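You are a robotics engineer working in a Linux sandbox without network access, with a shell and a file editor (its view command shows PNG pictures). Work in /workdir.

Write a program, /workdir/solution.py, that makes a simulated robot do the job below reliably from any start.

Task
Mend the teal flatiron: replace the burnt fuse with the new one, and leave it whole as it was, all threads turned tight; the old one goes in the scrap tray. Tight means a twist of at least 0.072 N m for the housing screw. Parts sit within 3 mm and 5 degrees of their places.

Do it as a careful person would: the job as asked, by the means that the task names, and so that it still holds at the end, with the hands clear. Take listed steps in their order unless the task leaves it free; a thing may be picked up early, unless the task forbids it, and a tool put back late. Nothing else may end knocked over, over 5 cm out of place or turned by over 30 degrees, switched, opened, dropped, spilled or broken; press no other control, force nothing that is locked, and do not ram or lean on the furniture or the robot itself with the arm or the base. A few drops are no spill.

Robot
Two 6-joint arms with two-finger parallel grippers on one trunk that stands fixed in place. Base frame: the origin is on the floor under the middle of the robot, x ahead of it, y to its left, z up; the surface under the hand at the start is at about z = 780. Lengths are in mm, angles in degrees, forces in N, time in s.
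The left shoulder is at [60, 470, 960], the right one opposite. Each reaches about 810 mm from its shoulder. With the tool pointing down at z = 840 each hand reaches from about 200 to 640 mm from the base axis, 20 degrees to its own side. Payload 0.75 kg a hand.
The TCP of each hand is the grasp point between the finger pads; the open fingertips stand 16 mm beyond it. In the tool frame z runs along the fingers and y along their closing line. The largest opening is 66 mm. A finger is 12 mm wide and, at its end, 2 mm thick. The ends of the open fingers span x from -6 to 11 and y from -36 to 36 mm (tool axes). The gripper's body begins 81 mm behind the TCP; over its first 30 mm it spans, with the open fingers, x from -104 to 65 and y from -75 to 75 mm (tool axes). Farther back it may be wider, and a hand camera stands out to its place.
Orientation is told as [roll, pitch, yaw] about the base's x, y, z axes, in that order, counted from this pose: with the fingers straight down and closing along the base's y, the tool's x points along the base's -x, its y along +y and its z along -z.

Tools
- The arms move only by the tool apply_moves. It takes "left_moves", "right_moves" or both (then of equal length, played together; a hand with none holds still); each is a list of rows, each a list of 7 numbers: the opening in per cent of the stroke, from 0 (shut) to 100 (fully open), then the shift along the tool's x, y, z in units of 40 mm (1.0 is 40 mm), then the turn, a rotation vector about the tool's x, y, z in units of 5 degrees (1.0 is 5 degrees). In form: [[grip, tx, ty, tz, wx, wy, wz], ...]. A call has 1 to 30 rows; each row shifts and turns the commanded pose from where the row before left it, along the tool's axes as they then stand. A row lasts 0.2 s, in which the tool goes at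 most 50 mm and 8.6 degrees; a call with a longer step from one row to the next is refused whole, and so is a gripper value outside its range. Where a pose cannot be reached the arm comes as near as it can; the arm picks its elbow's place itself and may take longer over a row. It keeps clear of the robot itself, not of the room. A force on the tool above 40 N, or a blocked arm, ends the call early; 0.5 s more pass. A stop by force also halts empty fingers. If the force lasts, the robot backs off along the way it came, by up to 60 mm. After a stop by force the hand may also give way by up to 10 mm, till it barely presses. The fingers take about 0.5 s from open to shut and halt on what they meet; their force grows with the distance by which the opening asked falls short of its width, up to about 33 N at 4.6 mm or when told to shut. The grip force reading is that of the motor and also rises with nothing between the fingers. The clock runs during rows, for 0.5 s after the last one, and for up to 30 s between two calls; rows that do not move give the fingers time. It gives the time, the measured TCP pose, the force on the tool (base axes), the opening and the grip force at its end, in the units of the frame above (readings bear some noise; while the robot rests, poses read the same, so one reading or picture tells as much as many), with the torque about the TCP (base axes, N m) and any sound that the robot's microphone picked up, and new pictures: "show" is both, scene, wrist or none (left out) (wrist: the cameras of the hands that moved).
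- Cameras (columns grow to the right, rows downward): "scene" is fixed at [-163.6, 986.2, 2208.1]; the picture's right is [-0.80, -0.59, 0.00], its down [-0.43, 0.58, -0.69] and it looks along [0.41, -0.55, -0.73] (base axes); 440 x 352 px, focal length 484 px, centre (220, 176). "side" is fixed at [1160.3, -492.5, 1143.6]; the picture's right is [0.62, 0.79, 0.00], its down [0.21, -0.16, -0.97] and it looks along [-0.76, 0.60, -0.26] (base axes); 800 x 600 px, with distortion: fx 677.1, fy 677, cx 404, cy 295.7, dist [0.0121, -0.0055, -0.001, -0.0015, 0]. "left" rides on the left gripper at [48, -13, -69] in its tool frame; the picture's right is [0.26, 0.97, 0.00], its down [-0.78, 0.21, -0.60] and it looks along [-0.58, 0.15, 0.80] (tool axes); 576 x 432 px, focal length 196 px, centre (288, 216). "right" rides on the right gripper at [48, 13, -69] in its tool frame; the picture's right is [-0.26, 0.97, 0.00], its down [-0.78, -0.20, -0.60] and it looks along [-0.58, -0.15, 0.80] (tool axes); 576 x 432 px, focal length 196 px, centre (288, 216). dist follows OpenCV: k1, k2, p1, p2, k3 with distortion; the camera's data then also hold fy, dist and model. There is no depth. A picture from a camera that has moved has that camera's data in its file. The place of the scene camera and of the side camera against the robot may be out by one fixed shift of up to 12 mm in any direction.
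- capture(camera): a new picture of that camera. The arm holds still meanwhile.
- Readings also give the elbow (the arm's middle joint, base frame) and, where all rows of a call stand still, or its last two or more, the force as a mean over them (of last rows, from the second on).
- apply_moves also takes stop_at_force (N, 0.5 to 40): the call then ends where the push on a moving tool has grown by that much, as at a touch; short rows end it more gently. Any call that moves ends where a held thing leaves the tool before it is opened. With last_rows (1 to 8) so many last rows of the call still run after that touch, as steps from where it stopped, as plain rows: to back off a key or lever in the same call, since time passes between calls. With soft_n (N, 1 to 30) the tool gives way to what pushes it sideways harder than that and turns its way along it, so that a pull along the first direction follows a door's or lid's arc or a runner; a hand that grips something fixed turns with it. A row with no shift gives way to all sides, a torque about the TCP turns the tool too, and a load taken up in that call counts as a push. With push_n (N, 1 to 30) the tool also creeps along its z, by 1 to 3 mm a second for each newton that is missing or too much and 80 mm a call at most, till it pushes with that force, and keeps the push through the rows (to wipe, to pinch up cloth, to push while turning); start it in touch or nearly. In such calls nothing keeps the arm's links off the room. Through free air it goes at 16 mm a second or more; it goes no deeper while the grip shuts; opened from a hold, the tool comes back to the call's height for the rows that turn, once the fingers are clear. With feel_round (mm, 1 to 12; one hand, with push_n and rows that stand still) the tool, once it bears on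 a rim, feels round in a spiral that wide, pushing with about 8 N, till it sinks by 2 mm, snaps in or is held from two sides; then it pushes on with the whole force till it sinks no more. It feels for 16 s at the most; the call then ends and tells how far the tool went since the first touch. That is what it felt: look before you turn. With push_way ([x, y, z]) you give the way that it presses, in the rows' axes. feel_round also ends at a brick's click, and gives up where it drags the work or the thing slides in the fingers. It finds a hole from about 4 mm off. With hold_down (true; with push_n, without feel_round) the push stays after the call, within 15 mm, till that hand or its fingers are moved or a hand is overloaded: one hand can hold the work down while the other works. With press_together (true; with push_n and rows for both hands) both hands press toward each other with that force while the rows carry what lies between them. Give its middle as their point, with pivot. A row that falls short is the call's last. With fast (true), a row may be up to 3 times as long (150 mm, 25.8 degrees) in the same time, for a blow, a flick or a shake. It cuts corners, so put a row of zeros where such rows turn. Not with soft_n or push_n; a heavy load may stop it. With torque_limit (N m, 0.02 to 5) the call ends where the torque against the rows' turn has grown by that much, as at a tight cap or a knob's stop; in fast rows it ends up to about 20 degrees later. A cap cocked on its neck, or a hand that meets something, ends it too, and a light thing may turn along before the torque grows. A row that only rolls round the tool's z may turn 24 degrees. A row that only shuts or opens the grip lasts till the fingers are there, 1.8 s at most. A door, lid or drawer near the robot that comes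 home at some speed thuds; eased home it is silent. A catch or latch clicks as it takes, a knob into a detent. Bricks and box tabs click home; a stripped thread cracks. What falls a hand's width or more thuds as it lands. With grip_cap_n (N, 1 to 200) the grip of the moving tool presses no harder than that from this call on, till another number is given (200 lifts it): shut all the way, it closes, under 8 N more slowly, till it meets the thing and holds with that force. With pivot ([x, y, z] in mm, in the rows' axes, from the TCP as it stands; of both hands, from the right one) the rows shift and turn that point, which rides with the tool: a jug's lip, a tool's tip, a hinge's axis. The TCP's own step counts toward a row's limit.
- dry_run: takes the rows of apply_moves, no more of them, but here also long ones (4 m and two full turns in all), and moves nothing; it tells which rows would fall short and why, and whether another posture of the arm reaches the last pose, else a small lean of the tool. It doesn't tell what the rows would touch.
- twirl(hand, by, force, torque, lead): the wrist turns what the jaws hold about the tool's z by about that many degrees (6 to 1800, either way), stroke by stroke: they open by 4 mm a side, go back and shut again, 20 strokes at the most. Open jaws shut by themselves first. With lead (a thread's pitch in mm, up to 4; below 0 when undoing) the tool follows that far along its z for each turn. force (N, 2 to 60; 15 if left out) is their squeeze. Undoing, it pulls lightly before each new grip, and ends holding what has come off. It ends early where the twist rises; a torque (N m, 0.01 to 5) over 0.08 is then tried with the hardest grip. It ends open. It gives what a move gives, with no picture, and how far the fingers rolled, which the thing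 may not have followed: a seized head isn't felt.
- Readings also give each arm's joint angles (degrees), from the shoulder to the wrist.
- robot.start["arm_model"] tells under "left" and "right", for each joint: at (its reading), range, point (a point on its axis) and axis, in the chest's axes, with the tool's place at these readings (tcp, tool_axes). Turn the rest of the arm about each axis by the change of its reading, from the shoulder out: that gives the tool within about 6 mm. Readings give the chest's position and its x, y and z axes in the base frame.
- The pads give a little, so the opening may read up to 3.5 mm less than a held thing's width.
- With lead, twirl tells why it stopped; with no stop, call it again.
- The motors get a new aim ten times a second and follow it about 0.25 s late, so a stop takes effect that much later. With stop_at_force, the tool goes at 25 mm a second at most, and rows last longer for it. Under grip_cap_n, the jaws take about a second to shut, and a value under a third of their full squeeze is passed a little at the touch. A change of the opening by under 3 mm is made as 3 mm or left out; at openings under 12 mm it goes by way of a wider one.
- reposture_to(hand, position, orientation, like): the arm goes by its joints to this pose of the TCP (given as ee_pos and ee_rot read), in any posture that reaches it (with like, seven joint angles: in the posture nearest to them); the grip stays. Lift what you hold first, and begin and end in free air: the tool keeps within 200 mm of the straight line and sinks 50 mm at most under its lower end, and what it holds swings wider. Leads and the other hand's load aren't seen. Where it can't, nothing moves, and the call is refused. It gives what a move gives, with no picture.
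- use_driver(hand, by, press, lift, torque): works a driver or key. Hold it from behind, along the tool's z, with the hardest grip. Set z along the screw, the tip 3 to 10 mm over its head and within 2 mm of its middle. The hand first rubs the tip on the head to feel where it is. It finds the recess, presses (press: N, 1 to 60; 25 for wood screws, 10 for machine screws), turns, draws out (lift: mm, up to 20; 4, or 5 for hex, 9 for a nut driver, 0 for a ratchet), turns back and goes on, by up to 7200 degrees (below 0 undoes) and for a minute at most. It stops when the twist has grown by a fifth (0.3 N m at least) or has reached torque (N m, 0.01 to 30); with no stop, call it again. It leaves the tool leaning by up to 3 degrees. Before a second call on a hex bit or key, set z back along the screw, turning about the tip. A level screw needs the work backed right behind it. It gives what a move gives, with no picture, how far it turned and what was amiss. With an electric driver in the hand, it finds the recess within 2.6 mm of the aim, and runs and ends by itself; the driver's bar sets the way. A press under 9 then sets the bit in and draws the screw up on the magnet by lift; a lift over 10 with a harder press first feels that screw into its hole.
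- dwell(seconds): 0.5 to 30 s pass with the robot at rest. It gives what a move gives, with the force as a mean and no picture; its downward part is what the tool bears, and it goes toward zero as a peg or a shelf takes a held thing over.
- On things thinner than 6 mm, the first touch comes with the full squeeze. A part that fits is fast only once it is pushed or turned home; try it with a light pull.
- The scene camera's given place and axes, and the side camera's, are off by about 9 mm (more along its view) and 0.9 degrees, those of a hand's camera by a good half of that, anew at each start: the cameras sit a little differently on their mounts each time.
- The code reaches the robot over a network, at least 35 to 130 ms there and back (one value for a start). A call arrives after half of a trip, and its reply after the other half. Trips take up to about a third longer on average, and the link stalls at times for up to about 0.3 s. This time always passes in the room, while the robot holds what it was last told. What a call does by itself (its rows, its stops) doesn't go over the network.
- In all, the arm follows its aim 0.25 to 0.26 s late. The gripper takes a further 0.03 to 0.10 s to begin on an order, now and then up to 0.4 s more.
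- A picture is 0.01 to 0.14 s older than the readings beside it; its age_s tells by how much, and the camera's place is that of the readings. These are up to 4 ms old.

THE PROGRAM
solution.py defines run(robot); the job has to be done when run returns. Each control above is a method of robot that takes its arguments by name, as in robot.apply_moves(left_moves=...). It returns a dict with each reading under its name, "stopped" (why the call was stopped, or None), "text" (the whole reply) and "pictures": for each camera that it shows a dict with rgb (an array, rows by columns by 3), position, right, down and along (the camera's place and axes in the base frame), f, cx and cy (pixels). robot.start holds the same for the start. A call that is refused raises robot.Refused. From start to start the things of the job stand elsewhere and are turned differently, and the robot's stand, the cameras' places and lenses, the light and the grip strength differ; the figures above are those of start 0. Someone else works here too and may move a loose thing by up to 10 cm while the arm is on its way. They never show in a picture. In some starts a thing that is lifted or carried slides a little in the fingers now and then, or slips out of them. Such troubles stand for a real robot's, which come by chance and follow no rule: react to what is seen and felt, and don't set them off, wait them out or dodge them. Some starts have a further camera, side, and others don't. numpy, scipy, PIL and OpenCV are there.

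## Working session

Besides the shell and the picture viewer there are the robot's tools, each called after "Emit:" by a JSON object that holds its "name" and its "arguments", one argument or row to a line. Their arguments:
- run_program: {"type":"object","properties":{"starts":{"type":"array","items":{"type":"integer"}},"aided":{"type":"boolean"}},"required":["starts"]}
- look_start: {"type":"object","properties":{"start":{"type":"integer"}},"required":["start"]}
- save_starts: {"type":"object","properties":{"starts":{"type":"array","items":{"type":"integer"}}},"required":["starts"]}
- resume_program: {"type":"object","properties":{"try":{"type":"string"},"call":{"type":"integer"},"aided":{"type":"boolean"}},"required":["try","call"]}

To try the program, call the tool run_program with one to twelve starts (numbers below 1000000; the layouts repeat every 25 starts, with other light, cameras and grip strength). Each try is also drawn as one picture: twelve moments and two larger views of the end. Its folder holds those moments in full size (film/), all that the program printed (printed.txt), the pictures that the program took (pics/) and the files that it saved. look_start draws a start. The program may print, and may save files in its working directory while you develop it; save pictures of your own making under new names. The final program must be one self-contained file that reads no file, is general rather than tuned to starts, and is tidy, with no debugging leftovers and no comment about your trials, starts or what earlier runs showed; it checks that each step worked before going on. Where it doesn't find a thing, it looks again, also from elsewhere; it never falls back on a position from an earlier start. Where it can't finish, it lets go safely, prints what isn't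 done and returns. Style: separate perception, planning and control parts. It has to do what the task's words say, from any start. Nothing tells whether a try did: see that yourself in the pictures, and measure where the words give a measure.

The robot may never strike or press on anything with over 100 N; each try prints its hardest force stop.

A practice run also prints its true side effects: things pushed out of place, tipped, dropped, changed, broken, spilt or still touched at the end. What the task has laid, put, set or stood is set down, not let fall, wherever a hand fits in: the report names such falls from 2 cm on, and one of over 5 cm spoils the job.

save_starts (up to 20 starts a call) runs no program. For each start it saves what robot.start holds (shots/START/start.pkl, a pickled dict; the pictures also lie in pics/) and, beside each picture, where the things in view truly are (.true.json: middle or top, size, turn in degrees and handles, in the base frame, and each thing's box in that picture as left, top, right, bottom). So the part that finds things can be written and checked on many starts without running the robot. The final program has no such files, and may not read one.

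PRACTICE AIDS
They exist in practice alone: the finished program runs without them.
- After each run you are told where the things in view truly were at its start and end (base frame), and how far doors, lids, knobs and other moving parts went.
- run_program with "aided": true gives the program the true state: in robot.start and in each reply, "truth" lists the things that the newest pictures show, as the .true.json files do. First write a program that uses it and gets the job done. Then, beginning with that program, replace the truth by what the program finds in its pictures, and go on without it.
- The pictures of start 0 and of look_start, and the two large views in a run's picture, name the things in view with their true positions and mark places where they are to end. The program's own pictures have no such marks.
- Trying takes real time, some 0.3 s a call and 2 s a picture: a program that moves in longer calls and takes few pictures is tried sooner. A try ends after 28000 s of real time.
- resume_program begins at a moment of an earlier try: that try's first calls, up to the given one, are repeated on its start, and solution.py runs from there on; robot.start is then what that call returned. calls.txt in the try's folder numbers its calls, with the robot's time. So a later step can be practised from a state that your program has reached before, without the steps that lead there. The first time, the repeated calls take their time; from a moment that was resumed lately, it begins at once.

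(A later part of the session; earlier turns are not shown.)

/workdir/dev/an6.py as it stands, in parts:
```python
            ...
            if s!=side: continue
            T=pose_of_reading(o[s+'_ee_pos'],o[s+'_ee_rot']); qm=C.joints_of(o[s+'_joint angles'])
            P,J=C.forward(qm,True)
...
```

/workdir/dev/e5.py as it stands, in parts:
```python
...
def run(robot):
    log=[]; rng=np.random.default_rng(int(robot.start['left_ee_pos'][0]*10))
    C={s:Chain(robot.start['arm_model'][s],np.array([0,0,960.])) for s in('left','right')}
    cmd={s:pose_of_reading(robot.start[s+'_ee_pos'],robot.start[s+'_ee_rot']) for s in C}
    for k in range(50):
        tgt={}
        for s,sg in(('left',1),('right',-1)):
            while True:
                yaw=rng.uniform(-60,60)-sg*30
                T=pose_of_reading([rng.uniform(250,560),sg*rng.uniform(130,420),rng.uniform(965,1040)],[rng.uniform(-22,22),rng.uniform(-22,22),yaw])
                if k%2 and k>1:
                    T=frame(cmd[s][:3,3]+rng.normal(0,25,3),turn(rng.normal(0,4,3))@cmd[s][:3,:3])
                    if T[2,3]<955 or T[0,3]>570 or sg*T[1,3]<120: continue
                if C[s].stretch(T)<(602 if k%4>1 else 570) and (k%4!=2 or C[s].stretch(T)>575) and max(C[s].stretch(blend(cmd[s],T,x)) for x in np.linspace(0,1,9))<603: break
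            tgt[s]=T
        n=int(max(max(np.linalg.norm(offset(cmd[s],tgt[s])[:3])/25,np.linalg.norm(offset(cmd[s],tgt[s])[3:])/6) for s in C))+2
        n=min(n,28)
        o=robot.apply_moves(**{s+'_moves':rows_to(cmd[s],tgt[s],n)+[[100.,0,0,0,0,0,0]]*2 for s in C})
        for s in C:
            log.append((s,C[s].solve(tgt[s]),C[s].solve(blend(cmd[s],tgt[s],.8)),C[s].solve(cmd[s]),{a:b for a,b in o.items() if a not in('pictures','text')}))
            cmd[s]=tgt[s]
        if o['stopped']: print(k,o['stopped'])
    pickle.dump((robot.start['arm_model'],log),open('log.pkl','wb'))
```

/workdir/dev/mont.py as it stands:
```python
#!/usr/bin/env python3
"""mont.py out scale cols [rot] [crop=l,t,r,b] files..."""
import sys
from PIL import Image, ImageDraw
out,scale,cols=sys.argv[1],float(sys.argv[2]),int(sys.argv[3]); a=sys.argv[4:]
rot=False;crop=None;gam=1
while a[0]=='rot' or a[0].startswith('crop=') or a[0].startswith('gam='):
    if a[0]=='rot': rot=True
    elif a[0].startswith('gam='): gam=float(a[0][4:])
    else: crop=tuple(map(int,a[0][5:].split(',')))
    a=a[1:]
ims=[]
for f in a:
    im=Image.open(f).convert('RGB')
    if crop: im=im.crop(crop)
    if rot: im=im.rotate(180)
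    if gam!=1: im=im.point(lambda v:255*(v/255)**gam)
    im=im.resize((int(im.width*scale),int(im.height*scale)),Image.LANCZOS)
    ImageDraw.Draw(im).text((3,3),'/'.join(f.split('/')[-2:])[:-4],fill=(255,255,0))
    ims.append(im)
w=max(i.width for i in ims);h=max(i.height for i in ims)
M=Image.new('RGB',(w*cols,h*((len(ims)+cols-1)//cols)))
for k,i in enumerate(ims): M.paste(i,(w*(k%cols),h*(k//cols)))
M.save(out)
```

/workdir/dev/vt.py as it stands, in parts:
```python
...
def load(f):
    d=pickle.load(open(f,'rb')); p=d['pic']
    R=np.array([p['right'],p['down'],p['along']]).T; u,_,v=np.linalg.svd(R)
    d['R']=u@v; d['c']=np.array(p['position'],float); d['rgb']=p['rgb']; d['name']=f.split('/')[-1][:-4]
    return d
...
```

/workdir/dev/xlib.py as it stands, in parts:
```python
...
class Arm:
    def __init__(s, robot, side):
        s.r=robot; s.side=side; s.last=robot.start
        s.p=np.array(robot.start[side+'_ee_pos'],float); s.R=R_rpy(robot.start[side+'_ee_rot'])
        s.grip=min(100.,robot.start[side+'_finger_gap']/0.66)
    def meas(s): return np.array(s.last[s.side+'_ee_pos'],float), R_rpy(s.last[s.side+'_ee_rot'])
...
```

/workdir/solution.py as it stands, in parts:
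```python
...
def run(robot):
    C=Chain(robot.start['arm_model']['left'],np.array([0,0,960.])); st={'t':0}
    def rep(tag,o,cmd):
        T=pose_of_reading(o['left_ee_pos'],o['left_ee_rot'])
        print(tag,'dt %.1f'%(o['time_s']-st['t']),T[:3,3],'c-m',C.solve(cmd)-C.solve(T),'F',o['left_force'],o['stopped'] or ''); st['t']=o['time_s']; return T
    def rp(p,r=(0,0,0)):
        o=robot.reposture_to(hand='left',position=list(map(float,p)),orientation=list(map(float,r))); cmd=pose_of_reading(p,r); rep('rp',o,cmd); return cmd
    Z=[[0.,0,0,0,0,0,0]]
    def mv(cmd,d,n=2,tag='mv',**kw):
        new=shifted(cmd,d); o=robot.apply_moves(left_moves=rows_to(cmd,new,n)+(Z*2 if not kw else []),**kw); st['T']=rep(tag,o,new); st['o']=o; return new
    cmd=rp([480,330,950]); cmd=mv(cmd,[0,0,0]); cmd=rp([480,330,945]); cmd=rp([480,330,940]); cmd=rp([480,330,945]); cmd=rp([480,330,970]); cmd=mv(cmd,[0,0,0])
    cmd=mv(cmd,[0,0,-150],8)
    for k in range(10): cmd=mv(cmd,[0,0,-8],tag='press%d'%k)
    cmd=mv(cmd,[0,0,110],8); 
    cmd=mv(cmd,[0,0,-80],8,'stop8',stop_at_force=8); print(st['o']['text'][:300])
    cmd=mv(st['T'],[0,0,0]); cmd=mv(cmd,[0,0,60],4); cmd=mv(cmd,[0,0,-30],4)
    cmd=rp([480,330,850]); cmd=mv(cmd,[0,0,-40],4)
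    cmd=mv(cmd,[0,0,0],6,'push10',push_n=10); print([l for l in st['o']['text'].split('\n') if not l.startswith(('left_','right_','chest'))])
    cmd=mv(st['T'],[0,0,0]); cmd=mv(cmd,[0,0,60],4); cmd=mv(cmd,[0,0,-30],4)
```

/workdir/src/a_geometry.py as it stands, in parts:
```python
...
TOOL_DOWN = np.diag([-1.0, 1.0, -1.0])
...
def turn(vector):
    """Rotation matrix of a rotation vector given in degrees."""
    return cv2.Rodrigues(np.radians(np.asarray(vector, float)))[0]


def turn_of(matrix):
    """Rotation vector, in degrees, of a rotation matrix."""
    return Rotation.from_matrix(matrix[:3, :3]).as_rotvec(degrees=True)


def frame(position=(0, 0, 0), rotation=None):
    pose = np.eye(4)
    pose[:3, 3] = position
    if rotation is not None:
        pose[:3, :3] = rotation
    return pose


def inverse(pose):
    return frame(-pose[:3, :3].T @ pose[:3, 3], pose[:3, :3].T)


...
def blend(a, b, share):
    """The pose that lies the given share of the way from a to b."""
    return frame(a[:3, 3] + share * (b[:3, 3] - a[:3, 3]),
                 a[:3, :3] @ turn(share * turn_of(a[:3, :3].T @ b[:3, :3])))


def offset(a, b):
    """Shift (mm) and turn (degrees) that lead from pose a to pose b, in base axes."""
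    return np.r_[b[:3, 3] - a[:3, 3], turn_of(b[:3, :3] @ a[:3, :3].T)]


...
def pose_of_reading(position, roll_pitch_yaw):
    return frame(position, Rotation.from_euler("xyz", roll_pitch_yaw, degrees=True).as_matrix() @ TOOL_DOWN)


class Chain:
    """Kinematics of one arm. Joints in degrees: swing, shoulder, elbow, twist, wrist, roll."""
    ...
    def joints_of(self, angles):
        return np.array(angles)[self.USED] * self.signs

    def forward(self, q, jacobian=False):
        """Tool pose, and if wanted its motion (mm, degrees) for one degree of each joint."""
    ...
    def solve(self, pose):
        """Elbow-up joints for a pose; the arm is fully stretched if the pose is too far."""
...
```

```bash
cd /workdir
cat > src/b_calib.py <<'EOF'


class Calibration:
    """Maps an arm's joint readings to the true poses of its tool and camera.

    Values: joint offsets (6), sag of four joints under gravity (4), shift (3) and tilt (2) of the
    arm's foot, shift (3) and turn (3) of the camera on its mount.
    """

    SPREAD = np.array([2.0] * 3 + [2.5] * 3 + [0.4] * 4 + [6.0] * 3 + [0.7] * 2 + [3.0] * 3 + [0.4] * 3)

    def __init__(self, chain, mount):
        self.chain = chain
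        self.mount = mount
        self.values = np.zeros(len(self.SPREAD))

    def _errors(self, q, values):
        errors = values[:6].copy()
        errors[1:5] += values[6:10] * self.chain.forward(q, True)[1][2, 1:5] / np.radians(500.0)
        return errors

    def _foot(self, values):
        pivot = self.chain.shoulder
        return frame(pivot + values[10:13], turn([values[13], values[14], 0])) @ frame(-pivot)

    def camera_in_tool(self, values=None):
        values = self.values if values is None else values
        return frame(values[15:18], turn(values[18:21])) @ self.mount

    def tool(self, q, values=None):
        values = self.values if values is None else values
        return self._foot(values) @ self.chain.forward(q + self._errors(q, values))

    def camera(self, q, values=None):
        return self.tool(q, values) @ self.camera_in_tool(values)

    def stretch(self, pose):
        return self.chain.stretch(inverse(self._foot(self.values)) @ pose)

    def joints(self, pose):
        """The joint readings at which the tool truly has this pose."""
        true = self.chain.solve(inverse(self._foot(self.values)) @ pose)
        return true - self._errors(true - self.values[:6], self.values)
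EOF
cat > src/d_control.py <<'EOF'


class Arm:
    """One arm, moved in true poses, with the joints' friction made up for."""

    LEAD_FORWARD = np.array([0.15, 0.1, 0.3, 0.1, 0.1, 0.2])
    LEAD_BACK = np.array([-0.15, -0.3, -0.5, -0.15, -0.3, -0.2])
    SHOULDER_LOAD = -1.9
    STRAIGHTEST = 4.0

    def __init__(self, robot, side):
        self.robot, self.side = robot, side
        start = robot.start
        self.chain = Chain(start["arm_model"][side], np.array(start["chest position"]).round())
        self.take(start)
        picture = start["pictures"][side]
        axes = np.array([picture["right"], picture["down"], picture["along"]]).T
        camera = frame(picture["position"], Rotation.from_matrix(axes).as_matrix())
        self.calibration = Calibration(self.chain, inverse(self.read_pose) @ camera)
        self.command = self.q.copy()
        self.leads = np.array([self.LEAD_FORWARD, self.LEAD_BACK])
        self.opening = min(self.gap, 66.0)

    def take(self, reply):
        """Keeps the readings of a reply."""
        self.reply = reply
        self.read_pose = pose_of_reading(reply[self.side + "_ee_pos"], reply[self.side + "_ee_rot"])
        q = self.chain.joints_of(reply[self.side + "_joint angles"])
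        pose, jacobian = self.chain.forward(q, True)
        weights = np.array([0.4, 0.4, 0.4, 1, 1, 1])
        system = np.vstack([jacobian * weights[:, None], np.eye(6)])
        self.q = q + np.linalg.lstsq(system, np.r_[offset(pose, self.read_pose) * weights, np.zeros(6)], rcond=None)[0]
        self.force = np.array(reply.get(self.side + "_mean force", reply[self.side + "_force"]))
        self.gap = reply[self.side + "_finger_gap"]

    @property
    def pose(self):
        return self.calibration.tool(self.q)

    def lead(self, q, direction):
        """How far each command has to run ahead of its joint to move it in the given direction."""
        lead = np.where(direction > 0, self.leads[0], self.leads[1])
        if direction[1] < 0:
            lead[1] += self.SHOULDER_LOAD * np.hypot(*(self.chain.forward(q)[:2, 3] - self.chain.shoulder[:2])) / 500
        return lead

    def resync(self):
        """Makes the robot's commanded pose the one kept here."""
        self.command = self.q + np.clip(self.command - self.q, self.lead(self.q, -np.ones(6)), self.leads[0])
        pose = self.chain.forward(self.command)
        angles = Rotation.from_matrix(pose[:3, :3] @ TOOL_DOWN).as_euler("xyz", degrees=True)
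        self.take(self.robot.reposture_to(hand=self.side, position=pose[:3, 3].tolist(), orientation=angles.tolist(),
                                          like=self.reply[self.side + "_joint angles"]))

    def play(self, commands, rest=1, **options):
        """Sends joint commands, one a row. Returns why the robot stopped early, or None."""
        rows, poses = [], []
        last = self.chain.forward(self.command)
        for command in commands:
            command = command.copy()
            command[2] = max(command[2], self.chain.crank + self.STRAIGHTEST)
            pose = self.chain.forward(command)
            gap = offset(last, pose)
            pieces = int(max(np.linalg.norm(gap[:3]) / 48, np.linalg.norm(gap[3:]) / 8.4)) + 1
            poses += [blend(last, pose, (i + 1) / pieces) for i in range(pieces)]
            last = pose
        last = self.chain.forward(self.command)
        for pose in poses + [poses[-1] if poses else last] * rest:
            step = inverse(last) @ pose
            rows.append([self.opening / 0.66] + np.r_[step[:3, 3] / 40, turn_of(step) / 5].round(7).tolist())
            last = pose
        if poses:
            self.command = command
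        for first in range(0, len(rows), 30):
            self.take(self.robot.apply_moves(**{self.side + "_moves": rows[first:first + 30]}, **options))
            if self.reply["stopped"]:
                self.command = self.q.copy()
                return self.reply["stopped"]
        return None

    def follow(self, poses, rest=1, **options):
        """Moves through true poses, one a row."""
        commands, lead, turned_at = [], self.command - self.q, self.q.copy()
        for pose in poses:
            q = self.calibration.joints(pose)
            moving = np.abs(q - turned_at) > 0.06
            lead = np.where(moving, self.lead(q, q - turned_at), lead)
            turned_at = np.where(moving, q, turned_at)
            commands.append(q + lead)
        return self.play(commands, rest, **options)

    def line(self, target, step=25.0, rest=1, **options):
        """Moves straight to a true pose, by so many mm a row."""
        start = self.pose
        gap = offset(start, target)
        count = int(max(np.linalg.norm(gap[:3]) / step, np.linalg.norm(gap[3:]) / 7.0)) + 1
        return self.follow([blend(start, target, (i + 1) / count) for i in range(count)], rest, **options)

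    def settle(self, target, tolerance=(0.6, 0.6, 1.5), tries=6):
        """Corrects the pose until the readings show it within the tolerance (mm along x, y, z)."""
        scale = 1 / np.r_[tolerance, 0.9, 0.9, 0.6]
        for _ in range(tries):
            error = offset(self.pose, target)
            if np.abs(error * scale).max() < 1:
                return True
            jacobian = self.chain.forward(self.q, True)[1] * scale[:, None]
            best = None
            for used in itertools.product((False, True), repeat=6):
                used = np.array(used)
                change = np.zeros(6)
                change[used] = np.linalg.lstsq(jacobian[:, used], error * scale, rcond=None)[0]
                cost = (np.sum((jacobian @ change - error * scale) ** 2)
                        + np.sum((jacobian[:, used] * self.JUMP[used]) ** 2) * 0.5)
                if used.any() and (best is None or cost < best[0]):
                    best = cost, change, used
            _, change, used = best
            wanted = self.q + change + self.lead(self.q, change)
            further = self.command + change * 0.7
            command = np.where(change > 0, np.maximum(wanted, further), np.minimum(wanted, further))
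            self.play([np.where(used, command, self.command)])
        return np.abs(offset(self.pose, target) * scale).max() < 1

    JUMP = np.array([0.04, 0.1, 0.15, 0.12, 0.12, 0.15])

    def grip(self, opening, rest=2, **options):
        self.opening = opening
        return self.play([], rest, **options)
EOF
sed -i '1i import itertools\n' src/a_geometry.py
cat > dev/x2.py <<'EOF'

import pickle, builtins
np.set_printoptions(precision=1,suppress=True,linewidth=200)
_logf=open('log.txt','w')
def log(*a): builtins.print(*a,file=_logf,flush=True)
MOVES=[]
_play=Arm.play
def _logged(self,commands,rest=1,**o):
    q0,c0=self.q.copy(),self.command.copy(); r=_play(self,commands,rest,**o)
    MOVES.append((self.side,q0,c0,[c.copy() for c in commands],self.q.copy(),self.command.copy(),self.force.copy(),r)); pickle.dump(MOVES,open('moves.pkl','wb'))
    return r
Arm.play=_logged
def P(p,rpy=(0,0,0)): return pose_of_reading(p,rpy)
def rep(A,tag,T=None):
    o=A.reply
    log(tag,'t',o['time_s'],A.pose[:3,3],'' if T is None else offset(T,A.pose),'F',A.force,'T',o[A.side+'_ft_torque'],'gap',A.gap,o[A.side+'_finger_force'],o['stopped'] or '',[l for l in o['text'].split('\n') if not l.startswith(('left','right','chest','time_s'))] or '')
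def go(A,T,tag='go',settle=False,**k):
    assert A.calibration.stretch(T)<604.5,(tag,A.calibration.stretch(T))
    A.line(T,**k); rep(A,tag,T)
    if settle: n=len(MOVES); A.settle(T); rep(A,tag+' settled %d'%(len(MOVES)-n),T)
def shot(A,name,cam=None):
    cam=cam or A.side
    o=A.robot.capture(camera=cam)
    d={'pic':o['pictures'][cam],'truth':o.get('truth'),'reading':{k:v for k,v in A.reply.items() if k!='pictures'},'q':A.q.copy(),'side':cam,'cam':A.calibration.camera(A.q),'tool':A.pose,'gap':A.gap}
    pickle.dump(d,open(name+'.pkl','wb')); cv2.imwrite(name+'.png',d['pic']['rgb'][...,::-1])
    return o.get('truth')
def tr(truth,*names):
    for t in truth or []:
        if any(n in t['name'] for n in names): log('   truth',t['name'],t.get('centre'),t['size'],t['yaw'],t.get('tilt'),t.get('foot_top_z'))
def arms(robot):
    if 'arm_model' not in robot.start: robot.start['arm_model']=MODEL
    st=robot.start; out=[]
    for s in('left','right'):
        if s not in st.get('pictures',{}): st.setdefault('pictures',{})[s]=robot.capture(camera=s)['pictures'][s]
        A=Arm(robot,s); A.calibration.mount=np.array(CAL[s][0]); A.calibration.values=np.array(CAL[s][1]); out.append(A)
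    return out
EOF
cat > dev/fitcal.py <<'EOF'
import sys,pickle,types; sys.path.insert(0,'dev')
for f in('a_geometry','b_calib','d_control'): exec(open(f'/workdir/src/{f}.py').read())
from scipy.optimize import least_squares
np.set_printoptions(precision=2,suppress=True,linewidth=200)
D,X=pickle.load(open(sys.argv[1],'rb')); S=pickle.load(open(sys.argv[2],'rb')); CAL={}
for side in('left','right'):
    A=Arm(types.SimpleNamespace(start=S),side); data=[]
    for d in D:
        if np.linalg.norm(np.array(d['reading'][side+'_ee_pos'])-d['c0'])>100 or d['name']=='v44': continue
        A.take(d['reading']); data.append((A.q,frame(d['c'],d['R'])))
    C=A.calibration
    f=lambda x:np.array([offset(C.camera(q,x),T) for q,T in data])
    r=least_squares(lambda x:np.r_[(f(x)/([.3]*3+[.05]*3)).ravel(),x/C.SPREAD],C.values); print(side,f(r.x).std(0),r.x)
    CAL[side]=(C.mount.tolist(),r.x.tolist())
open(sys.argv[3],'w').write('\nCAL=%r\nMODEL=%r\n'%(CAL,S['arm_model']))
EOF
python3 dev/fitcal.py data/s5_whole.pkl runs/006_start5/start.pkl dev/cal5.py
cat > dev/e7.py <<'EOF'
def run(robot):
    L,R=arms(robot); L.resync(); R.resync()
    go(R,P([250,-300,1040]))
    go(L,P([355,187,980],[0,0,0]),settle=True)
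    L.grip(40)
    go(L,P([355,187,905],[0,0,0]),settle=True); shot(L,'n0')
    go(L,P([355,187,876],[0,0,0]),step=5,settle=True); shot(L,'n1')
    L.grip(0,grip_cap_n=20); rep(L,'grip'); tr(shot(L,'n2'),'needle','housing')
    for k in range(1,7):
        go(L,P([355,187,876+k*3],[0,0,0]),'up',step=1.5)
    tr(shot(L,'n3'),'needle','housing')
    go(L,P([355,187,955],[0,0,0]),'up',step=5)
    tr(shot(L,'n4'),'needle','housing'); shot(L,'n4s','side')
EOF
cat > dev/mk.sh <<'EOF'
#!/bin/bash
cd /workdir; cat src/a_geometry.py src/b_calib.py src/d_control.py dev/x2.py dev/cal5.py $1 > solution.py; python3 -m py_compile solution.py
EOF
chmod +x dev/mk.sh; dev/mk.sh dev/e7.py
```

```text
left [0.33 0.31 0.34 0.03 0.05 0.04] [ 0.01  0.26  0.32 -0.02  0.23 -0.38  0.08 -0.09 -0.17 -0.03  4.76 -0.51  4.07  0.03  0.36  1.14  3.28  4.17 -0.44 -0.   -0.01]
right [0.14 0.17 0.25 0.04 0.03 0.03] [ 1.16 -0.04 -0.43 -3.31 -2.14 -2.08  0.11 -0.13 -0.06  0.   -5.99  0.11  0.92  0.1   0.95  2.46  1.21 -1.71  0.58  0.37 -0.05]
```

```bash
cd /workdir; sed -i 's/\[0,0,0\])/[0,0,-90])/g' dev/e7.py; dev/mk.sh dev/e7.py; cat > dev/last.sh <<'EOF'
#!/bin/bash
cd /workdir; ls -d runs/* | tail -1
EOF
chmod +x dev/last.sh
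```

```text
(no output)
```

Emit:
{"name": "run_program", "arguments": {
  "starts": [5],
  "aided": true
}}

```text
start 5: the program ran to its end; ended at 35 s after 29 calls; force stops 0; side effects: ti needle is still touched; picture: runs/009_start5/film.png
truly, at the start (base frame, mm): black skirt middle [355.0, 133.0, 818.0], turned 90.0 degrees; teal housing middle [354.0, 132.0, 874.0], turned 90.0 degrees; new fuse middle [461.0, -13.0, 800.0], turned -53.0 degrees; housing screw middle [355.0, 214.0, 850.0], turned 90.0 degrees; red steam needle middle [355.0, 187.0, 841.0], turned 90.0 degrees; white heel rest middle [355.0, 16.0, 856.0], turned 90.0 degrees; scrap top [415.0, -190.0, 797.0], turned -90.0 degrees; cross screwdriver middle [300.0, -150.0, 808.0], turned -90.0 degrees; scrap tray middle [415.0, -190.0, 804.0], turned -90.0 degrees; grey soleplate middle [355.0, 118.0, 822.0], turned 90.0 degrees; iron job board middle [415.0, 120.0, 791.0], turned -90.0 degrees
truly, at the end (base frame, mm): black skirt middle [354.0, 134.0, 818.0], turned 90.0 degrees; pale blue tank middle [354.0, 120.0, 835.0], turned 90.0 degrees; teal housing middle [354.0, 133.0, 874.0], turned 90.0 degrees; new fuse middle [461.0, -13.0, 800.0], turned -53.0 degrees; housing screw middle [353.0, 214.0, 850.0], turned 90.0 degrees; red steam needle middle [352.0, 189.0, 918.0], turned 90.0 degrees; white heel rest middle [355.0, 17.0, 856.0], turned 90.0 degrees; scrap top [415.0, -190.0, 797.0], turned -90.0 degrees; grey soleplate middle [354.0, 119.0, 822.0], turned 90.0 degrees; iron job board middle [415.0, 120.0, 791.0], turned -90.0 degrees; cross screwdriver middle [300.0, -150.0, 808.0], turned -90.0 degrees; scrap tray middle [415.0,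 -190.0, 804.0], turned -90.0 degrees; iron leaflet middle [695.0, 400.0, 913.0], turned -90.0 degrees
```

```bash
cd /workdir; r=$(dev/last.sh); echo $r; cat $r/log.txt; tail -1 $r/calls.txt; dev/mont.py v/a.png 1 3 $r/n[0-4].png $r/n4s.png
```

```text
runs/009_start5
go t 4.2 [ 249.6 -299.1 1038.7] [-0.4  0.9 -1.3 -0.3  0.3  0.2] F [3.3 2.7 1.4] T [0.07, -0.05, -0.04] gap 66.1 0.0  
go t 7.6 [354.1 186.7 976.2] [-0.9 -0.3 -3.8  0.3  0.6  0.1] F [ 0.5 -0.4  1.2] T [0.07, 0.1, 0.01] gap 66.1 0.0  
go settled 2 t 9.6 [355.  187.3 979. ] [ 0.   0.3 -1.  -0.2  0.1  0.1] F [ 2.1 -3.4  0.3] T [0.08, 0.06, 0.04] gap 66.1 0.0  
go t 12.4 [353.2 186.4 901.5] [-1.8 -0.6 -3.5  0.3  0.5 -0. ] F [ 1.8 -0.4  1.4] T [0.1, 0.08, -0.01] gap 40.0 0.1  
go settled 3 t 15.4 [355.2 187.  904.2] [ 0.2 -0.  -0.8 -0.2 -0.4  0.3] F [ 2.2 -1.6 -0.4] T [0.05, 0.12, 0.02] gap 40.0 0.1  
go t 17.5 [353.7 188.6 872.9] [-1.3  1.6 -3.1  0.3  0.2  0.1] F [ 0.5 -0.5  0.8] T [0.13, 0.08, -0.01] gap 40.0 0.0  
go settled 3 t 20.5 [355.3 187.1 876.2] [ 0.3  0.1  0.2 -0.4 -0.4  0.1] F [ 1.  -1.5 -1.5] T [-0.03, -0.09, -0.03] gap 40.0 0.1  
grip t 22.2 [355.2 187.1 876.4]  F [ 1.4 -1.5 -0.6] T [-0.01, -0.06, -0.04] gap 20.4 19.4  ['heard: pop']
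   truth teal housing [354.0, 133.0, 874.0] [247.0, 119.0, 105.0] 90.0 0 [821.0, 927.0]
   truth housing screw [355.0, 214.0, 850.0] [9.0, 9.0, 15.0] 90.0 0 [843.0, 858.0]
   truth red steam needle [355.0, 187.0, 842.0] [22.0, 22.0, 66.0] 90.0 1 [808.0, 875.0]
up t 23.5 [355.  187.6 877.8] [-0.   0.6 -1.2 -0.1 -0.  -0. ] F [-0.6  2.9  0.2] T [-0.09, -0.09, 0.03] gap 20.4 19.7  
up t 24.9 [354.8 186.7 881.1] [-0.2 -0.3 -0.9 -0.  -0.3 -0.2] F [ 1.5 -1.5 -2. ] T [-0.09, -0.12, -0.01] gap 20.4 19.3  
up t 26.3 [354.5 188.1 882.2] [-0.5  1.1 -2.8  0.3  0.1 -0. ] F [ 0.9  0.2 -2.8] T [-0.09, -0.1, -0.02] gap 20.4 19.2  
up t 27.9 [354.4 188.1 885.2] [-0.6  1.1 -2.8  0.2  0.1  0. ] F [ 0.4 -0.4 -2.6] T [-0.06, -0.09, -0.03] gap 20.4 19.0  
up t 29.5 [354.4 188.3 888.5] [-0.6  1.3 -2.5  0.3  0.1  0.1] F [-0.8 -0.9 -2.6] T [-0.1, -0.08, 0.01] gap 20.4 18.8  
up t 31.1 [354.5 188.1 891.3] [-0.5  1.1 -2.7  0.3  0.2  0.1] F [ 0.1  0.2 -2.7] T [-0.08, -0.11, 0.01] gap 20.4 19.2  
   truth teal housing [354.0, 133.0, 874.0] [247.0, 119.0, 105.0] 90.0 0 [821.0, 927.0]
   truth housing screw [354.0, 214.0, 850.0] [9.0, 9.0, 15.0] 90.0 0 [843.0, 858.0]
   truth red steam needle [353.0, 188.0, 857.0] [22.0, 22.0, 66.0] 90.0 0 [823.0, 890.0]
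up t 34.6 [353.8 188.8 952.5] [-1.2  1.8 -2.5  0.2  0.2  0.2] F [ 0.3 -0.9 -2.2] T [-0.08, -0.1, 0.03] gap 20.4 19.3  
   truth teal housing [354.0, 133.0, 874.0] [247.0, 119.0, 105.0] 90.0 0 [821.0, 927.0]
   truth housing screw [353.0, 214.0, 850.0] [9.0, 9.0, 15.0] 90.0 0 [843.0, 858.0]
   truth red steam needle [352.0, 189.0, 918.0] [22.0, 22.0, 66.0] 90.0 0 [884.0, 951.0]
29 34.8 s capture
```

View /workdir/v/a.png

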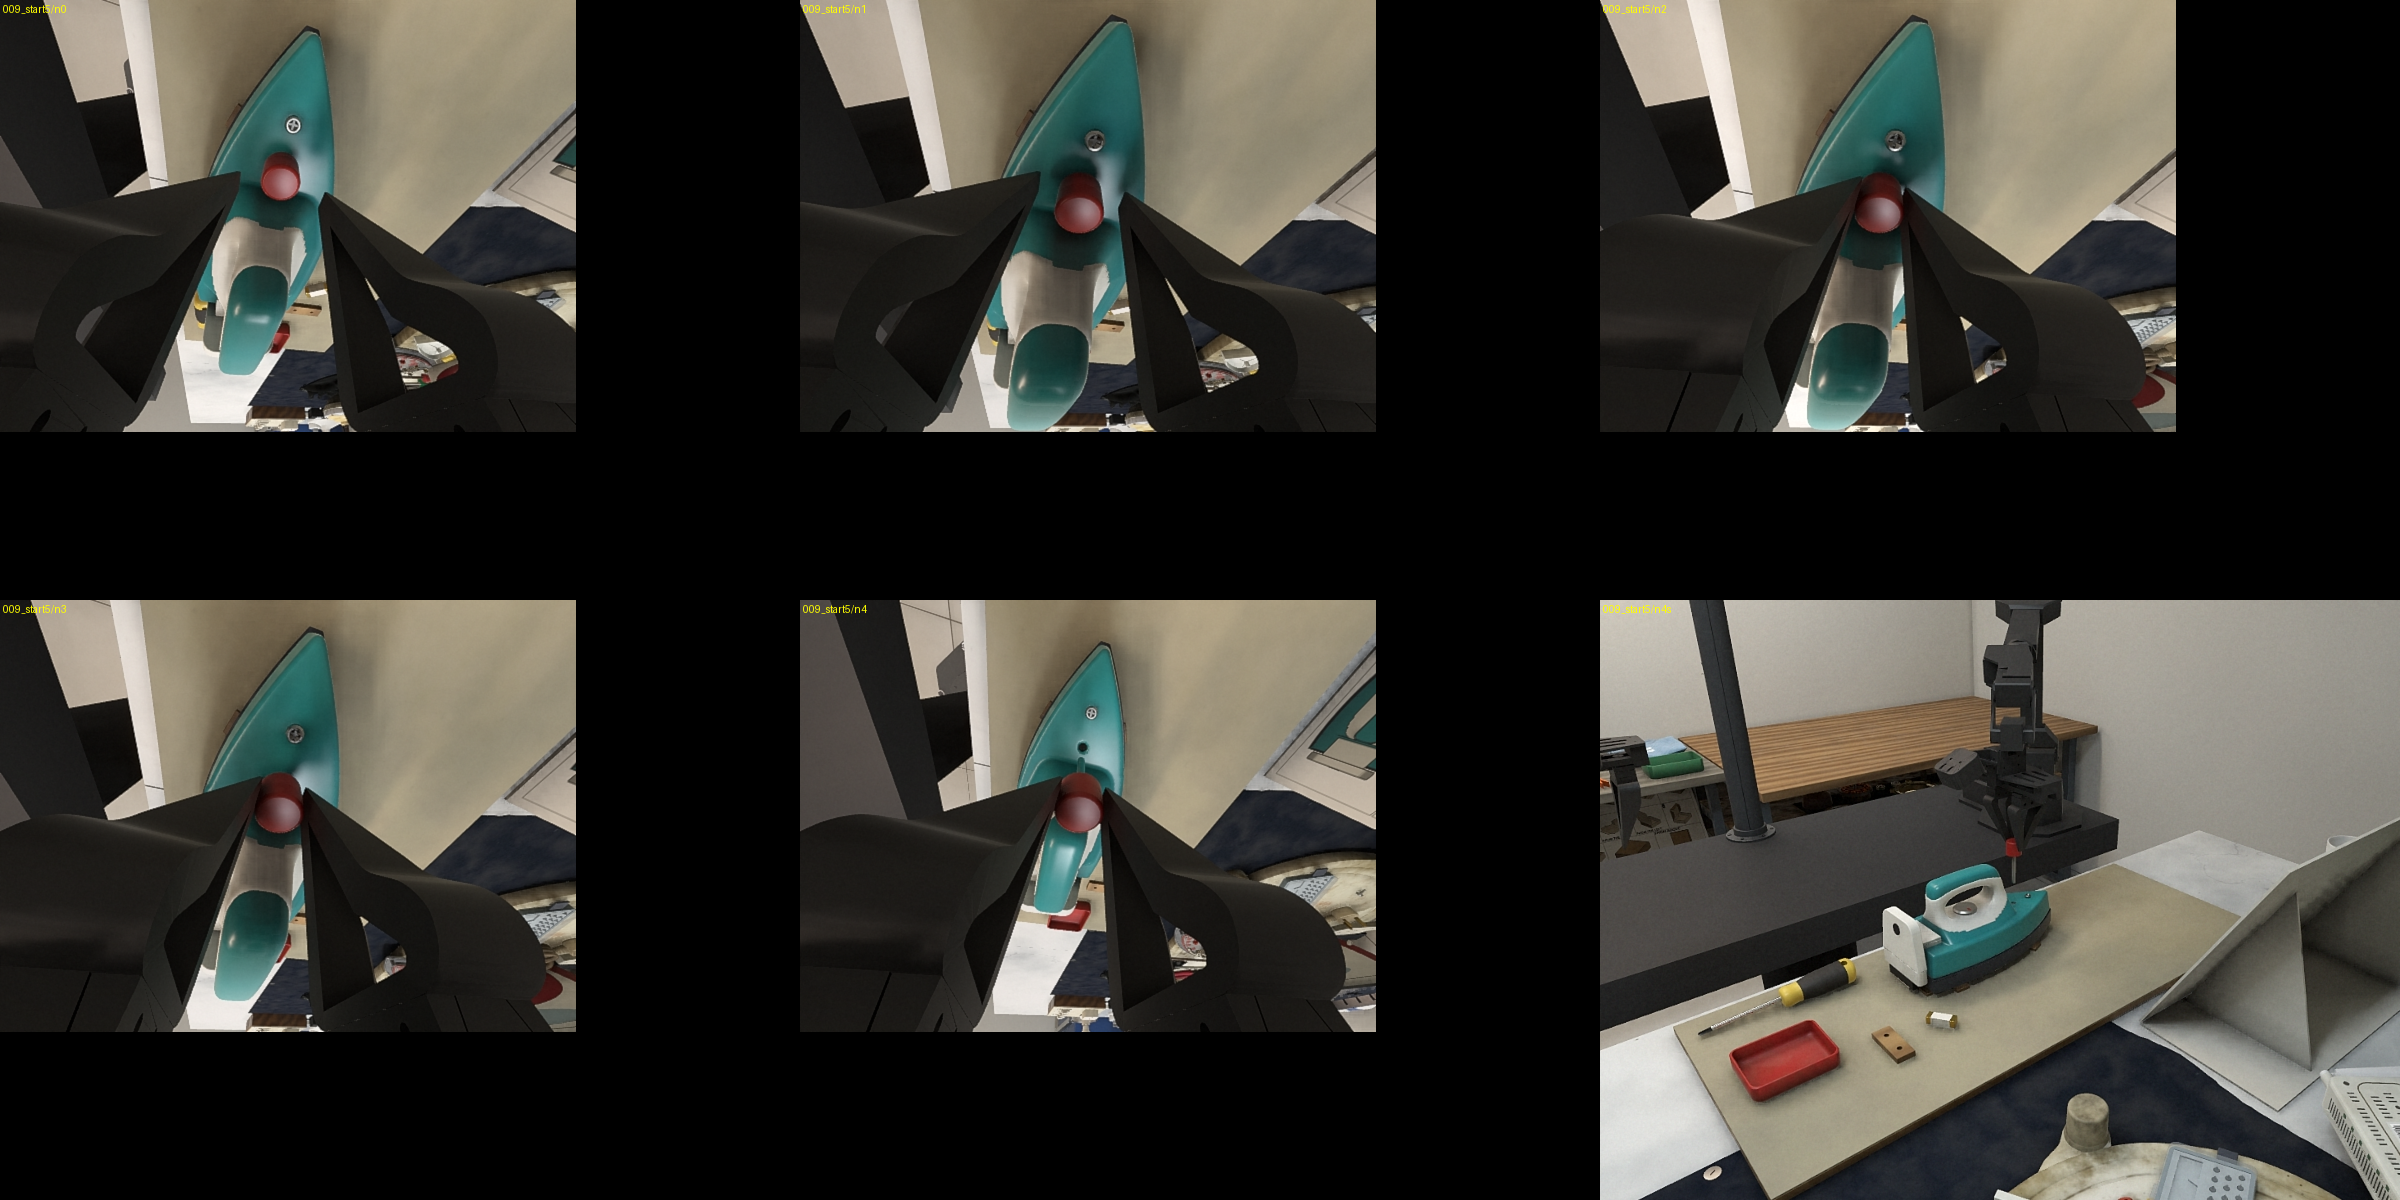

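```bash
cd /workdir; cat > dev/e8.py <<'EOF'
def run(robot):
    L,R=arms(robot); L.resync(); R.resync()
    go(R,P([250,-300,1040]))
    Y=[0,0,0]
    go(L,P([355,10,960],Y)); L.grip(40)
    go(L,P([355,0,925],Y),settle=True); shot(L,'h0')
    go(L,P([355,0,893],Y),step=5,settle=True); shot(L,'h1')
    L.grip(0,grip_cap_n=25); rep(L,'grip'); tr(shot(L,'h2'),'heel','housing')
    for k in range(1,7):
        go(L,P([355,0,893+k*3],Y),'up',step=1.5)
        if L.force[2]<-20: break
    tr(shot(L,'h3'),'heel','housing'); shot(L,'h3s','side')
    if L.force[2]>-10:
        go(L,P([355,0,945],Y),'up',step=5)
        tr(shot(L,'h4'),'heel','housing','screw'); shot(L,'h4s','side')
EOF
dev/mk.sh dev/e8.py
```

```text
(no output)
```

Emit:
{"name": "run_program", "arguments": {
  "starts": [5],
  "aided": true
}}

```text
start 5: the program ran to its end; ended at 36 s after 30 calls; force stops 0; side effects: ti heel is still touched; picture: runs/010_start5/film.png
truly, at the start (base frame, mm): black skirt middle [355.0, 133.0, 818.0], turned 90.0 degrees; teal housing middle [354.0, 132.0, 874.0], turned 90.0 degrees; new fuse middle [461.0, -13.0, 800.0], turned -53.0 degrees; housing screw middle [355.0, 214.0, 850.0], turned 90.0 degrees; red steam needle middle [355.0, 187.0, 841.0], turned 90.0 degrees; white heel rest middle [355.0, 16.0, 856.0], turned 90.0 degrees; scrap top [415.0, -190.0, 797.0], turned -90.0 degrees; cross screwdriver middle [300.0, -150.0, 808.0], turned -90.0 degrees; scrap tray middle [415.0, -190.0, 804.0], turned -90.0 degrees; grey soleplate middle [355.0, 118.0, 822.0], turned 90.0 degrees; iron job board middle [415.0, 120.0, 791.0], turned -90.0 degrees
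truly, at the end (base frame, mm): black skirt middle [354.0, 136.0, 818.0], turned 90.0 degrees; teal housing middle [354.0, 135.0, 874.0], turned 90.0 degrees; new fuse middle [461.0, -13.0, 800.0], turned -53.0 degrees; housing screw middle [355.0, 216.0, 850.0], turned 90.0 degrees; red steam needle middle [354.0, 189.0, 841.0], turned 90.0 degrees; white heel rest middle [352.0, 17.0, 913.0], turned 90.0 degrees; scrap top [415.0, -190.0, 797.0], turned -90.0 degrees; grey soleplate middle [354.0, 121.0, 822.0], turned 90.0 degrees; cross screwdriver middle [300.0, -150.0, 808.0], turned -90.0 degrees; iron job board middle [415.0, 120.0, 791.0], turned -90.0 degrees; scrap tray middle [415.0, -190.0, 804.0], turned -90.0 degrees
```

```bash
cd /workdir; r=$(dev/last.sh); echo $r; cat $r/log.txt; tail -4 $r/calls.txt; dev/mont.py v/b.png 2 1 crop=250,170,538,386 $r/h4s.png;  dev/mont.py v/a.png 1 2 $r/h[134].png v/b.png
```

```text
runs/010_start5
go t 4.2 [ 249.2 -299.2 1038.4] [-0.8  0.8 -1.6 -0.3  0.2  0.2] F [3.3 2.7 1.4] T [0.07, -0.05, -0.04] gap 66.1 0.0  
go t 7.0 [357.    9.8 953.5] [ 2.  -0.2 -6.5  0.7  0.5  0.3] F [-3.8  6.6 -2.3] T [-0.1, -0.04, -0.01] gap 66.1 0.0  
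go t 9.6 [354.6   1.2 913.2] [ -0.4   1.2 -11.8   1.1   0.6   0.1] F [ 0.8 -2.6  1.2] T [0.1, 0.04, 0.03] gap 40.0 0.0  
go settled 2 t 11.6 [354.6   0.3 923.5] [-0.4  0.3 -1.5  0.2  0.1  0.1] F [ 0.1 -0.7 -1.9] T [-0.03, -0.03, -0.01] gap 40.0 0.2  
go t 13.9 [352.1   0.7 885.3] [-2.9  0.7 -7.7  0.9  0.5 -0.2] F [ 1.8 -1.5  2.2] T [0.08, 0.08, 0.05] gap 40.0 0.0  
go settled 6 t 19.9 [355.9   1.  887.3] [ 0.9  1.  -5.7  0.1 -0.  -0.2] F [-2.4  1.6 -0.4] T [-0.04, 0.0, 0.02] gap 40.0 0.1  
grip t 21.8 [355.4   0.8 884.9]  F [ 0.9 -1.7  3.9] T [0.14, 0.05, 0.01] gap 13.4 20.1  
   truth teal housing [354.0, 134.0, 874.0] [247.0, 119.0, 105.0] 90.0 0 [821.0, 927.0]
   truth housing screw [355.0, 215.0, 850.0] [9.0, 9.0, 15.0] 90.0 0 [843.0, 858.0]
   truth white heel rest [354.0, 18.0, 856.0] [47.0, 90.0, 85.0] 90.0 0 [813.0, 898.0]
up t 24.3 [354.9   1.8 890.8] [-0.1  1.8 -5.2  0.4  0.2  0.3] F [-1.5  0.7 -1.5] T [-0.09, -0.01, 0.0] gap 13.4 20.6  ['heard: pop']
up t 26.3 [354.7   0.7 896.2] [-0.3  0.7 -2.8  0.5 -0.  -0.2] F [-0.1  1.2 -2.5] T [0.11, -0.06, 0.01] gap 13.4 19.9  
up t 27.9 [354.6   0.6 898.8] [-0.4  0.6 -3.2  0.4  0.1 -0.1] F [ 3.5 -5.5 -0.7] T [0.14, 0.06, 0.0] gap 13.4 20.7  
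up t 29.7 [355.4   0.9 902. ] [ 0.4  0.9 -3.   0.3  0.3  0.1] F [ 1.4 -2.5 -1.8] T [0.03, -0.05, -0.01] gap 13.4 20.7  
up t 31.5 [354.9   1.  906. ] [-0.1  1.  -2.   0.4  0.2  0.3] F [ 1.7 -4.2 -1.3] T [0.02, 0.09, 0.01] gap 13.4 19.9  
up t 33.1 [354.6   0.8 906.5] [-0.4  0.8 -4.5  0.3  0.2 -0. ] F [ 1.4 -2.1 -2.3] T [-0.1, -0.08, -0.04] gap 13.4 20.5  
   truth teal housing [354.0, 135.0, 874.0] [247.0, 119.0, 105.0] 90.0 0 [821.0, 927.0]
   truth housing screw [355.0, 216.0, 850.0] [9.0, 9.0, 15.0] 90.0 0 [843.0, 858.0]
   truth white heel rest [353.0, 18.0, 877.0] [47.0, 90.0, 85.0] 90.0 0 [834.0, 920.0]
up t 35.7 [354.   -0.1 941.4] [-1.  -0.1 -3.6  0.3  0.3 -0.2] F [-0.5  0.8 -3. ] T [-0.08, -0.12, 0.01] gap 13.4 20.6  
   truth teal housing [354.0, 135.0, 874.0] [247.0, 119.0, 105.0] 90.0 0 [821.0, 927.0]
   truth housing screw [355.0, 216.0, 850.0] [9.0, 9.0, 15.0] 90.0 0 [843.0, 858.0]
   truth white heel rest [352.0, 17.0, 912.0] [47.0, 90.0, 85.0] 90.0 0 [870.0, 955.0]
   truth cross screwdriver [300.0, -150.0, 808.0] [204.0, 34.0, 31.0] -90.0 1 [792.0, 823.0]
27 33.3 s capture
28 35.7 s apply_moves
29 35.8 s capture
30 35.9 s capture
```

View /workdir/v/a.png

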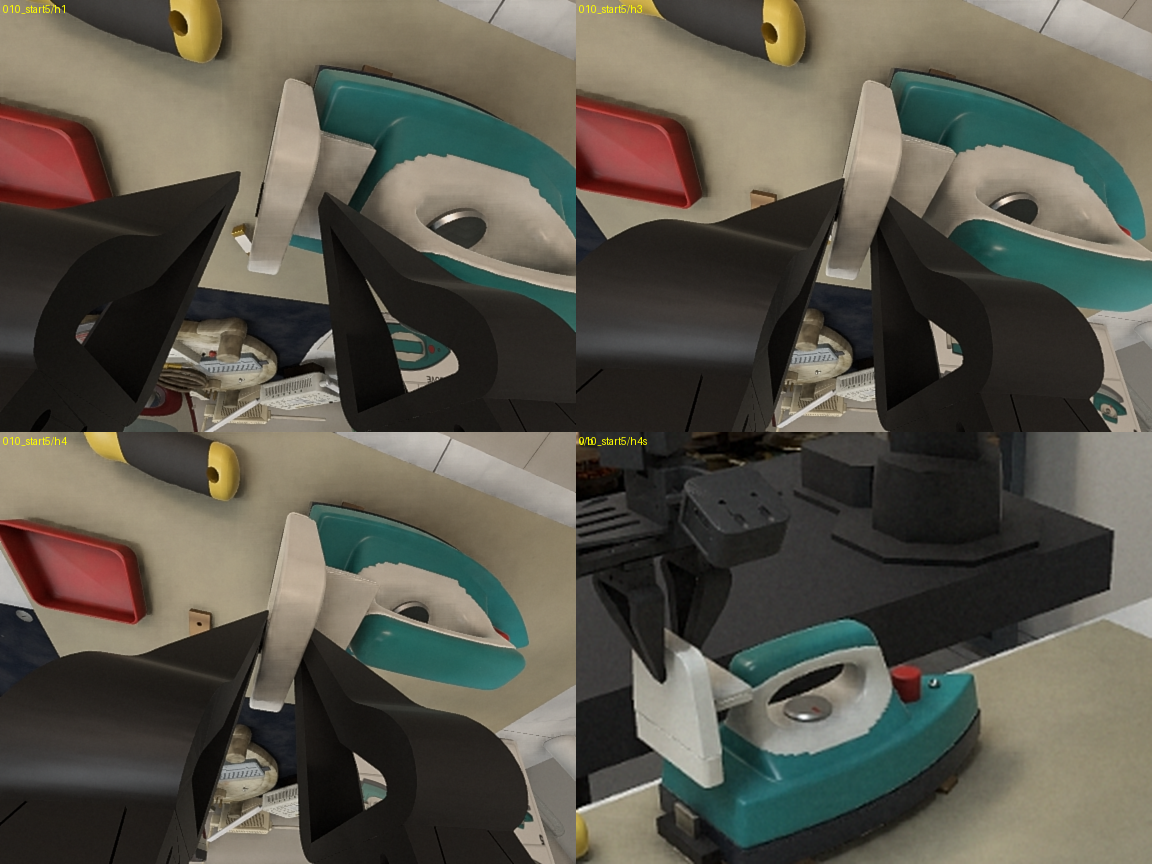

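```bash
cd /workdir; cat >> dev/x2.py <<'EOF'
def down(A,T,tag='down',f=7,step=3):
    r=A.line(T,step=step,stop_at_force=f); rep(A,tag,T)
EOF
cat > dev/e9.py <<'EOF'
def run(robot):
    L,R=arms(robot); L.opening=0; L.resync()
    Y=[0,0,0]
    go(L,P([380,0,950],Y)); go(L,P([470,80,940],Y)); go(L,P([520,150,900],Y)); go(L,P([520,150,875],Y),step=5,settle=True)
    down(L,P([520,150,855],Y))
    L.grip(20); L.grip(40); go(L,P([520,150,930],Y),step=8);  tr(shot(L,'p0'),'heel')
    go(L,P([400,100,970],Y))
    go(L,P([355,20,930],Y)); tr(shot(L,'r0'),'screw')
    go(L,P([355,0,920],[15,0,60])); tr(shot(L,'r1'),'screw')
    go(L,P([355,-30,880],[20,0,80])); tr(shot(L,'r2'),'screw')
    go(L,P([355,0,960],[0,0,0]))
    go(L,P([300,50,960],[0,-15,0]))
    go(L,P([310,20,890],[0,-20,0])); tr(shot(L,'r3'),'screw')
    go(L,P([300,50,960],[0,-15,0]))
    go(L,P([355,215,970],[0,0,0]))
    go(L,P([350,225,885],[0,-30,0])); tr(shot(L,'r4'),'screw')
    go(L,P([355,215,920],[0,0,-90]))
    L.grip(20)
    go(L,P([355,216,880],[0,0,-90]),settle=True); tr(shot(L,'r5'),'screw')
EOF
dev/mk.sh dev/e9.py
```

```text
(no output)
```

Emit:
{"name": "resume_program", "arguments": {
  "try": "010_start5",
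  "call": 28,
  "aided": true
}}

```text
start 5: the program crashed; ended at 56 s after 16 calls; force stops 0; side effects: none; picture: runs/011_start5/film.png
truly, at the start (base frame, mm): black skirt middle [355.0, 133.0, 818.0], turned 90.0 degrees; teal housing middle [354.0, 132.0, 874.0], turned 90.0 degrees; new fuse middle [461.0, -13.0, 800.0], turned -53.0 degrees; housing screw middle [355.0, 214.0, 850.0], turned 90.0 degrees; red steam needle middle [355.0, 187.0, 841.0], turned 90.0 degrees; white heel rest middle [355.0, 16.0, 856.0], turned 90.0 degrees; scrap top [415.0, -190.0, 797.0], turned -90.0 degrees; cross screwdriver middle [300.0, -150.0, 808.0], turned -90.0 degrees; scrap tray middle [415.0, -190.0, 804.0], turned -90.0 degrees; grey soleplate middle [355.0, 118.0, 822.0], turned 90.0 degrees; iron job board middle [415.0, 120.0, 791.0], turned -90.0 degrees
truly, at the end (base frame, mm): black skirt middle [351.0, 162.0, 823.0], turned 104.0 degrees; teal housing middle [351.0, 161.0, 879.0], turned 104.0 degrees; new fuse middle [461.0, -13.0, 800.0], turned -53.0 degrees; housing screw middle [377.0, 56.0, 856.0], turned 104.0 degrees; housing screw middle [331.0, 240.0, 855.0], turned 104.0 degrees; red steam needle middle [338.0, 214.0, 846.0], turned 104.0 degrees; white heel rest middle [513.0, 165.0, 837.0], turned 90.0 degrees; scrap top [415.0, -190.0, 797.0], turned -90.0 degrees; grey soleplate middle [354.0, 147.0, 827.0], turned 104.0 degrees; iron job board middle [415.0, 120.0, 791.0], turned -90.0 degrees; cross screwdriver middle [300.0, -150.0, 808.0], turned -90.0 degrees; scrap tray middle [415.0, -190.0, 804.0], turned -90.0 degrees
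truly, parts that move: bit case lid turns from 0 (shut) to 165 (open) degrees: -0 at the start, -0 to -0 on the way, -0 at the end
Traceback (most recent call last):
  File "solution.py", line 342, in run
    go(L,P([355,0,920],[15,0,60])); tr(shot(L,'r1'),'screw')
    ~~^^^^^^^^^^^^^^^^^^^^^^^^^^^^
  File "solution.py", line 310, in go
    assert A.calibration.stretch(T)<604.5,(tag,A.calibration.stretch(T))
           ^^^^^^^^^^^^^^^^^^^^^^^^^^^^^^
AssertionError: ('go', np.float64(616.2216209125384))
```

```bash
cd /workdir; r=$(dev/last.sh); echo $r; grep -v '^go t' $r/log.txt; tail -2 $r/calls.txt; dev/mont.py v/a.png 1.6 3 crop=100,20,476,300 $r/r[0-5].png
```

```text
runs/011_start5
go settled 1 t 44.6 [519.5 149.9 874.9] [-0.5 -0.1 -0.1  0.   0.3  0.2] F [-0.4 -0.2 13.6] T [0.17, 0.06, 0.08] gap 13.4 23.1  
down t 46.5 [518.9 148.6 866.7] [-1.1 -1.4 11.7 -0.3 -0.  -0.2] F [-4.1  3.  -0.9] T [-0.06, -0.09, 0.01] gap 13.4 22.1 stopped in row 7 (left hand): the force on the tool changed by as much as was asked; the commanded pose now lies on the row's line, as far along as the tool got ["stopped in row 7 (left hand): the force on the tool changed by as much as was asked; the commanded pose now lies on the row's line, as far along as the tool got"]
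   truth white heel rest [513.0, 165.0, 837.0] [47.0, 90.0, 85.0] 90.0 0 [794.0, 880.0]
   truth housing screw [377.0, 56.0, 856.0] [9.0, 9.0, 15.0] 104.0 0 [848.0, 863.0]
   truth housing screw [331.0, 240.0, 855.0] [9.0, 9.0, 15.0] 104.0 0 [848.0, 863.0]
   truth cross screwdriver [300.0, -150.0, 808.0] [204.0, 34.0, 31.0] -90.0 1 [792.0, 823.0]
43 55.6 s apply_moves
44 55.7 s capture
```

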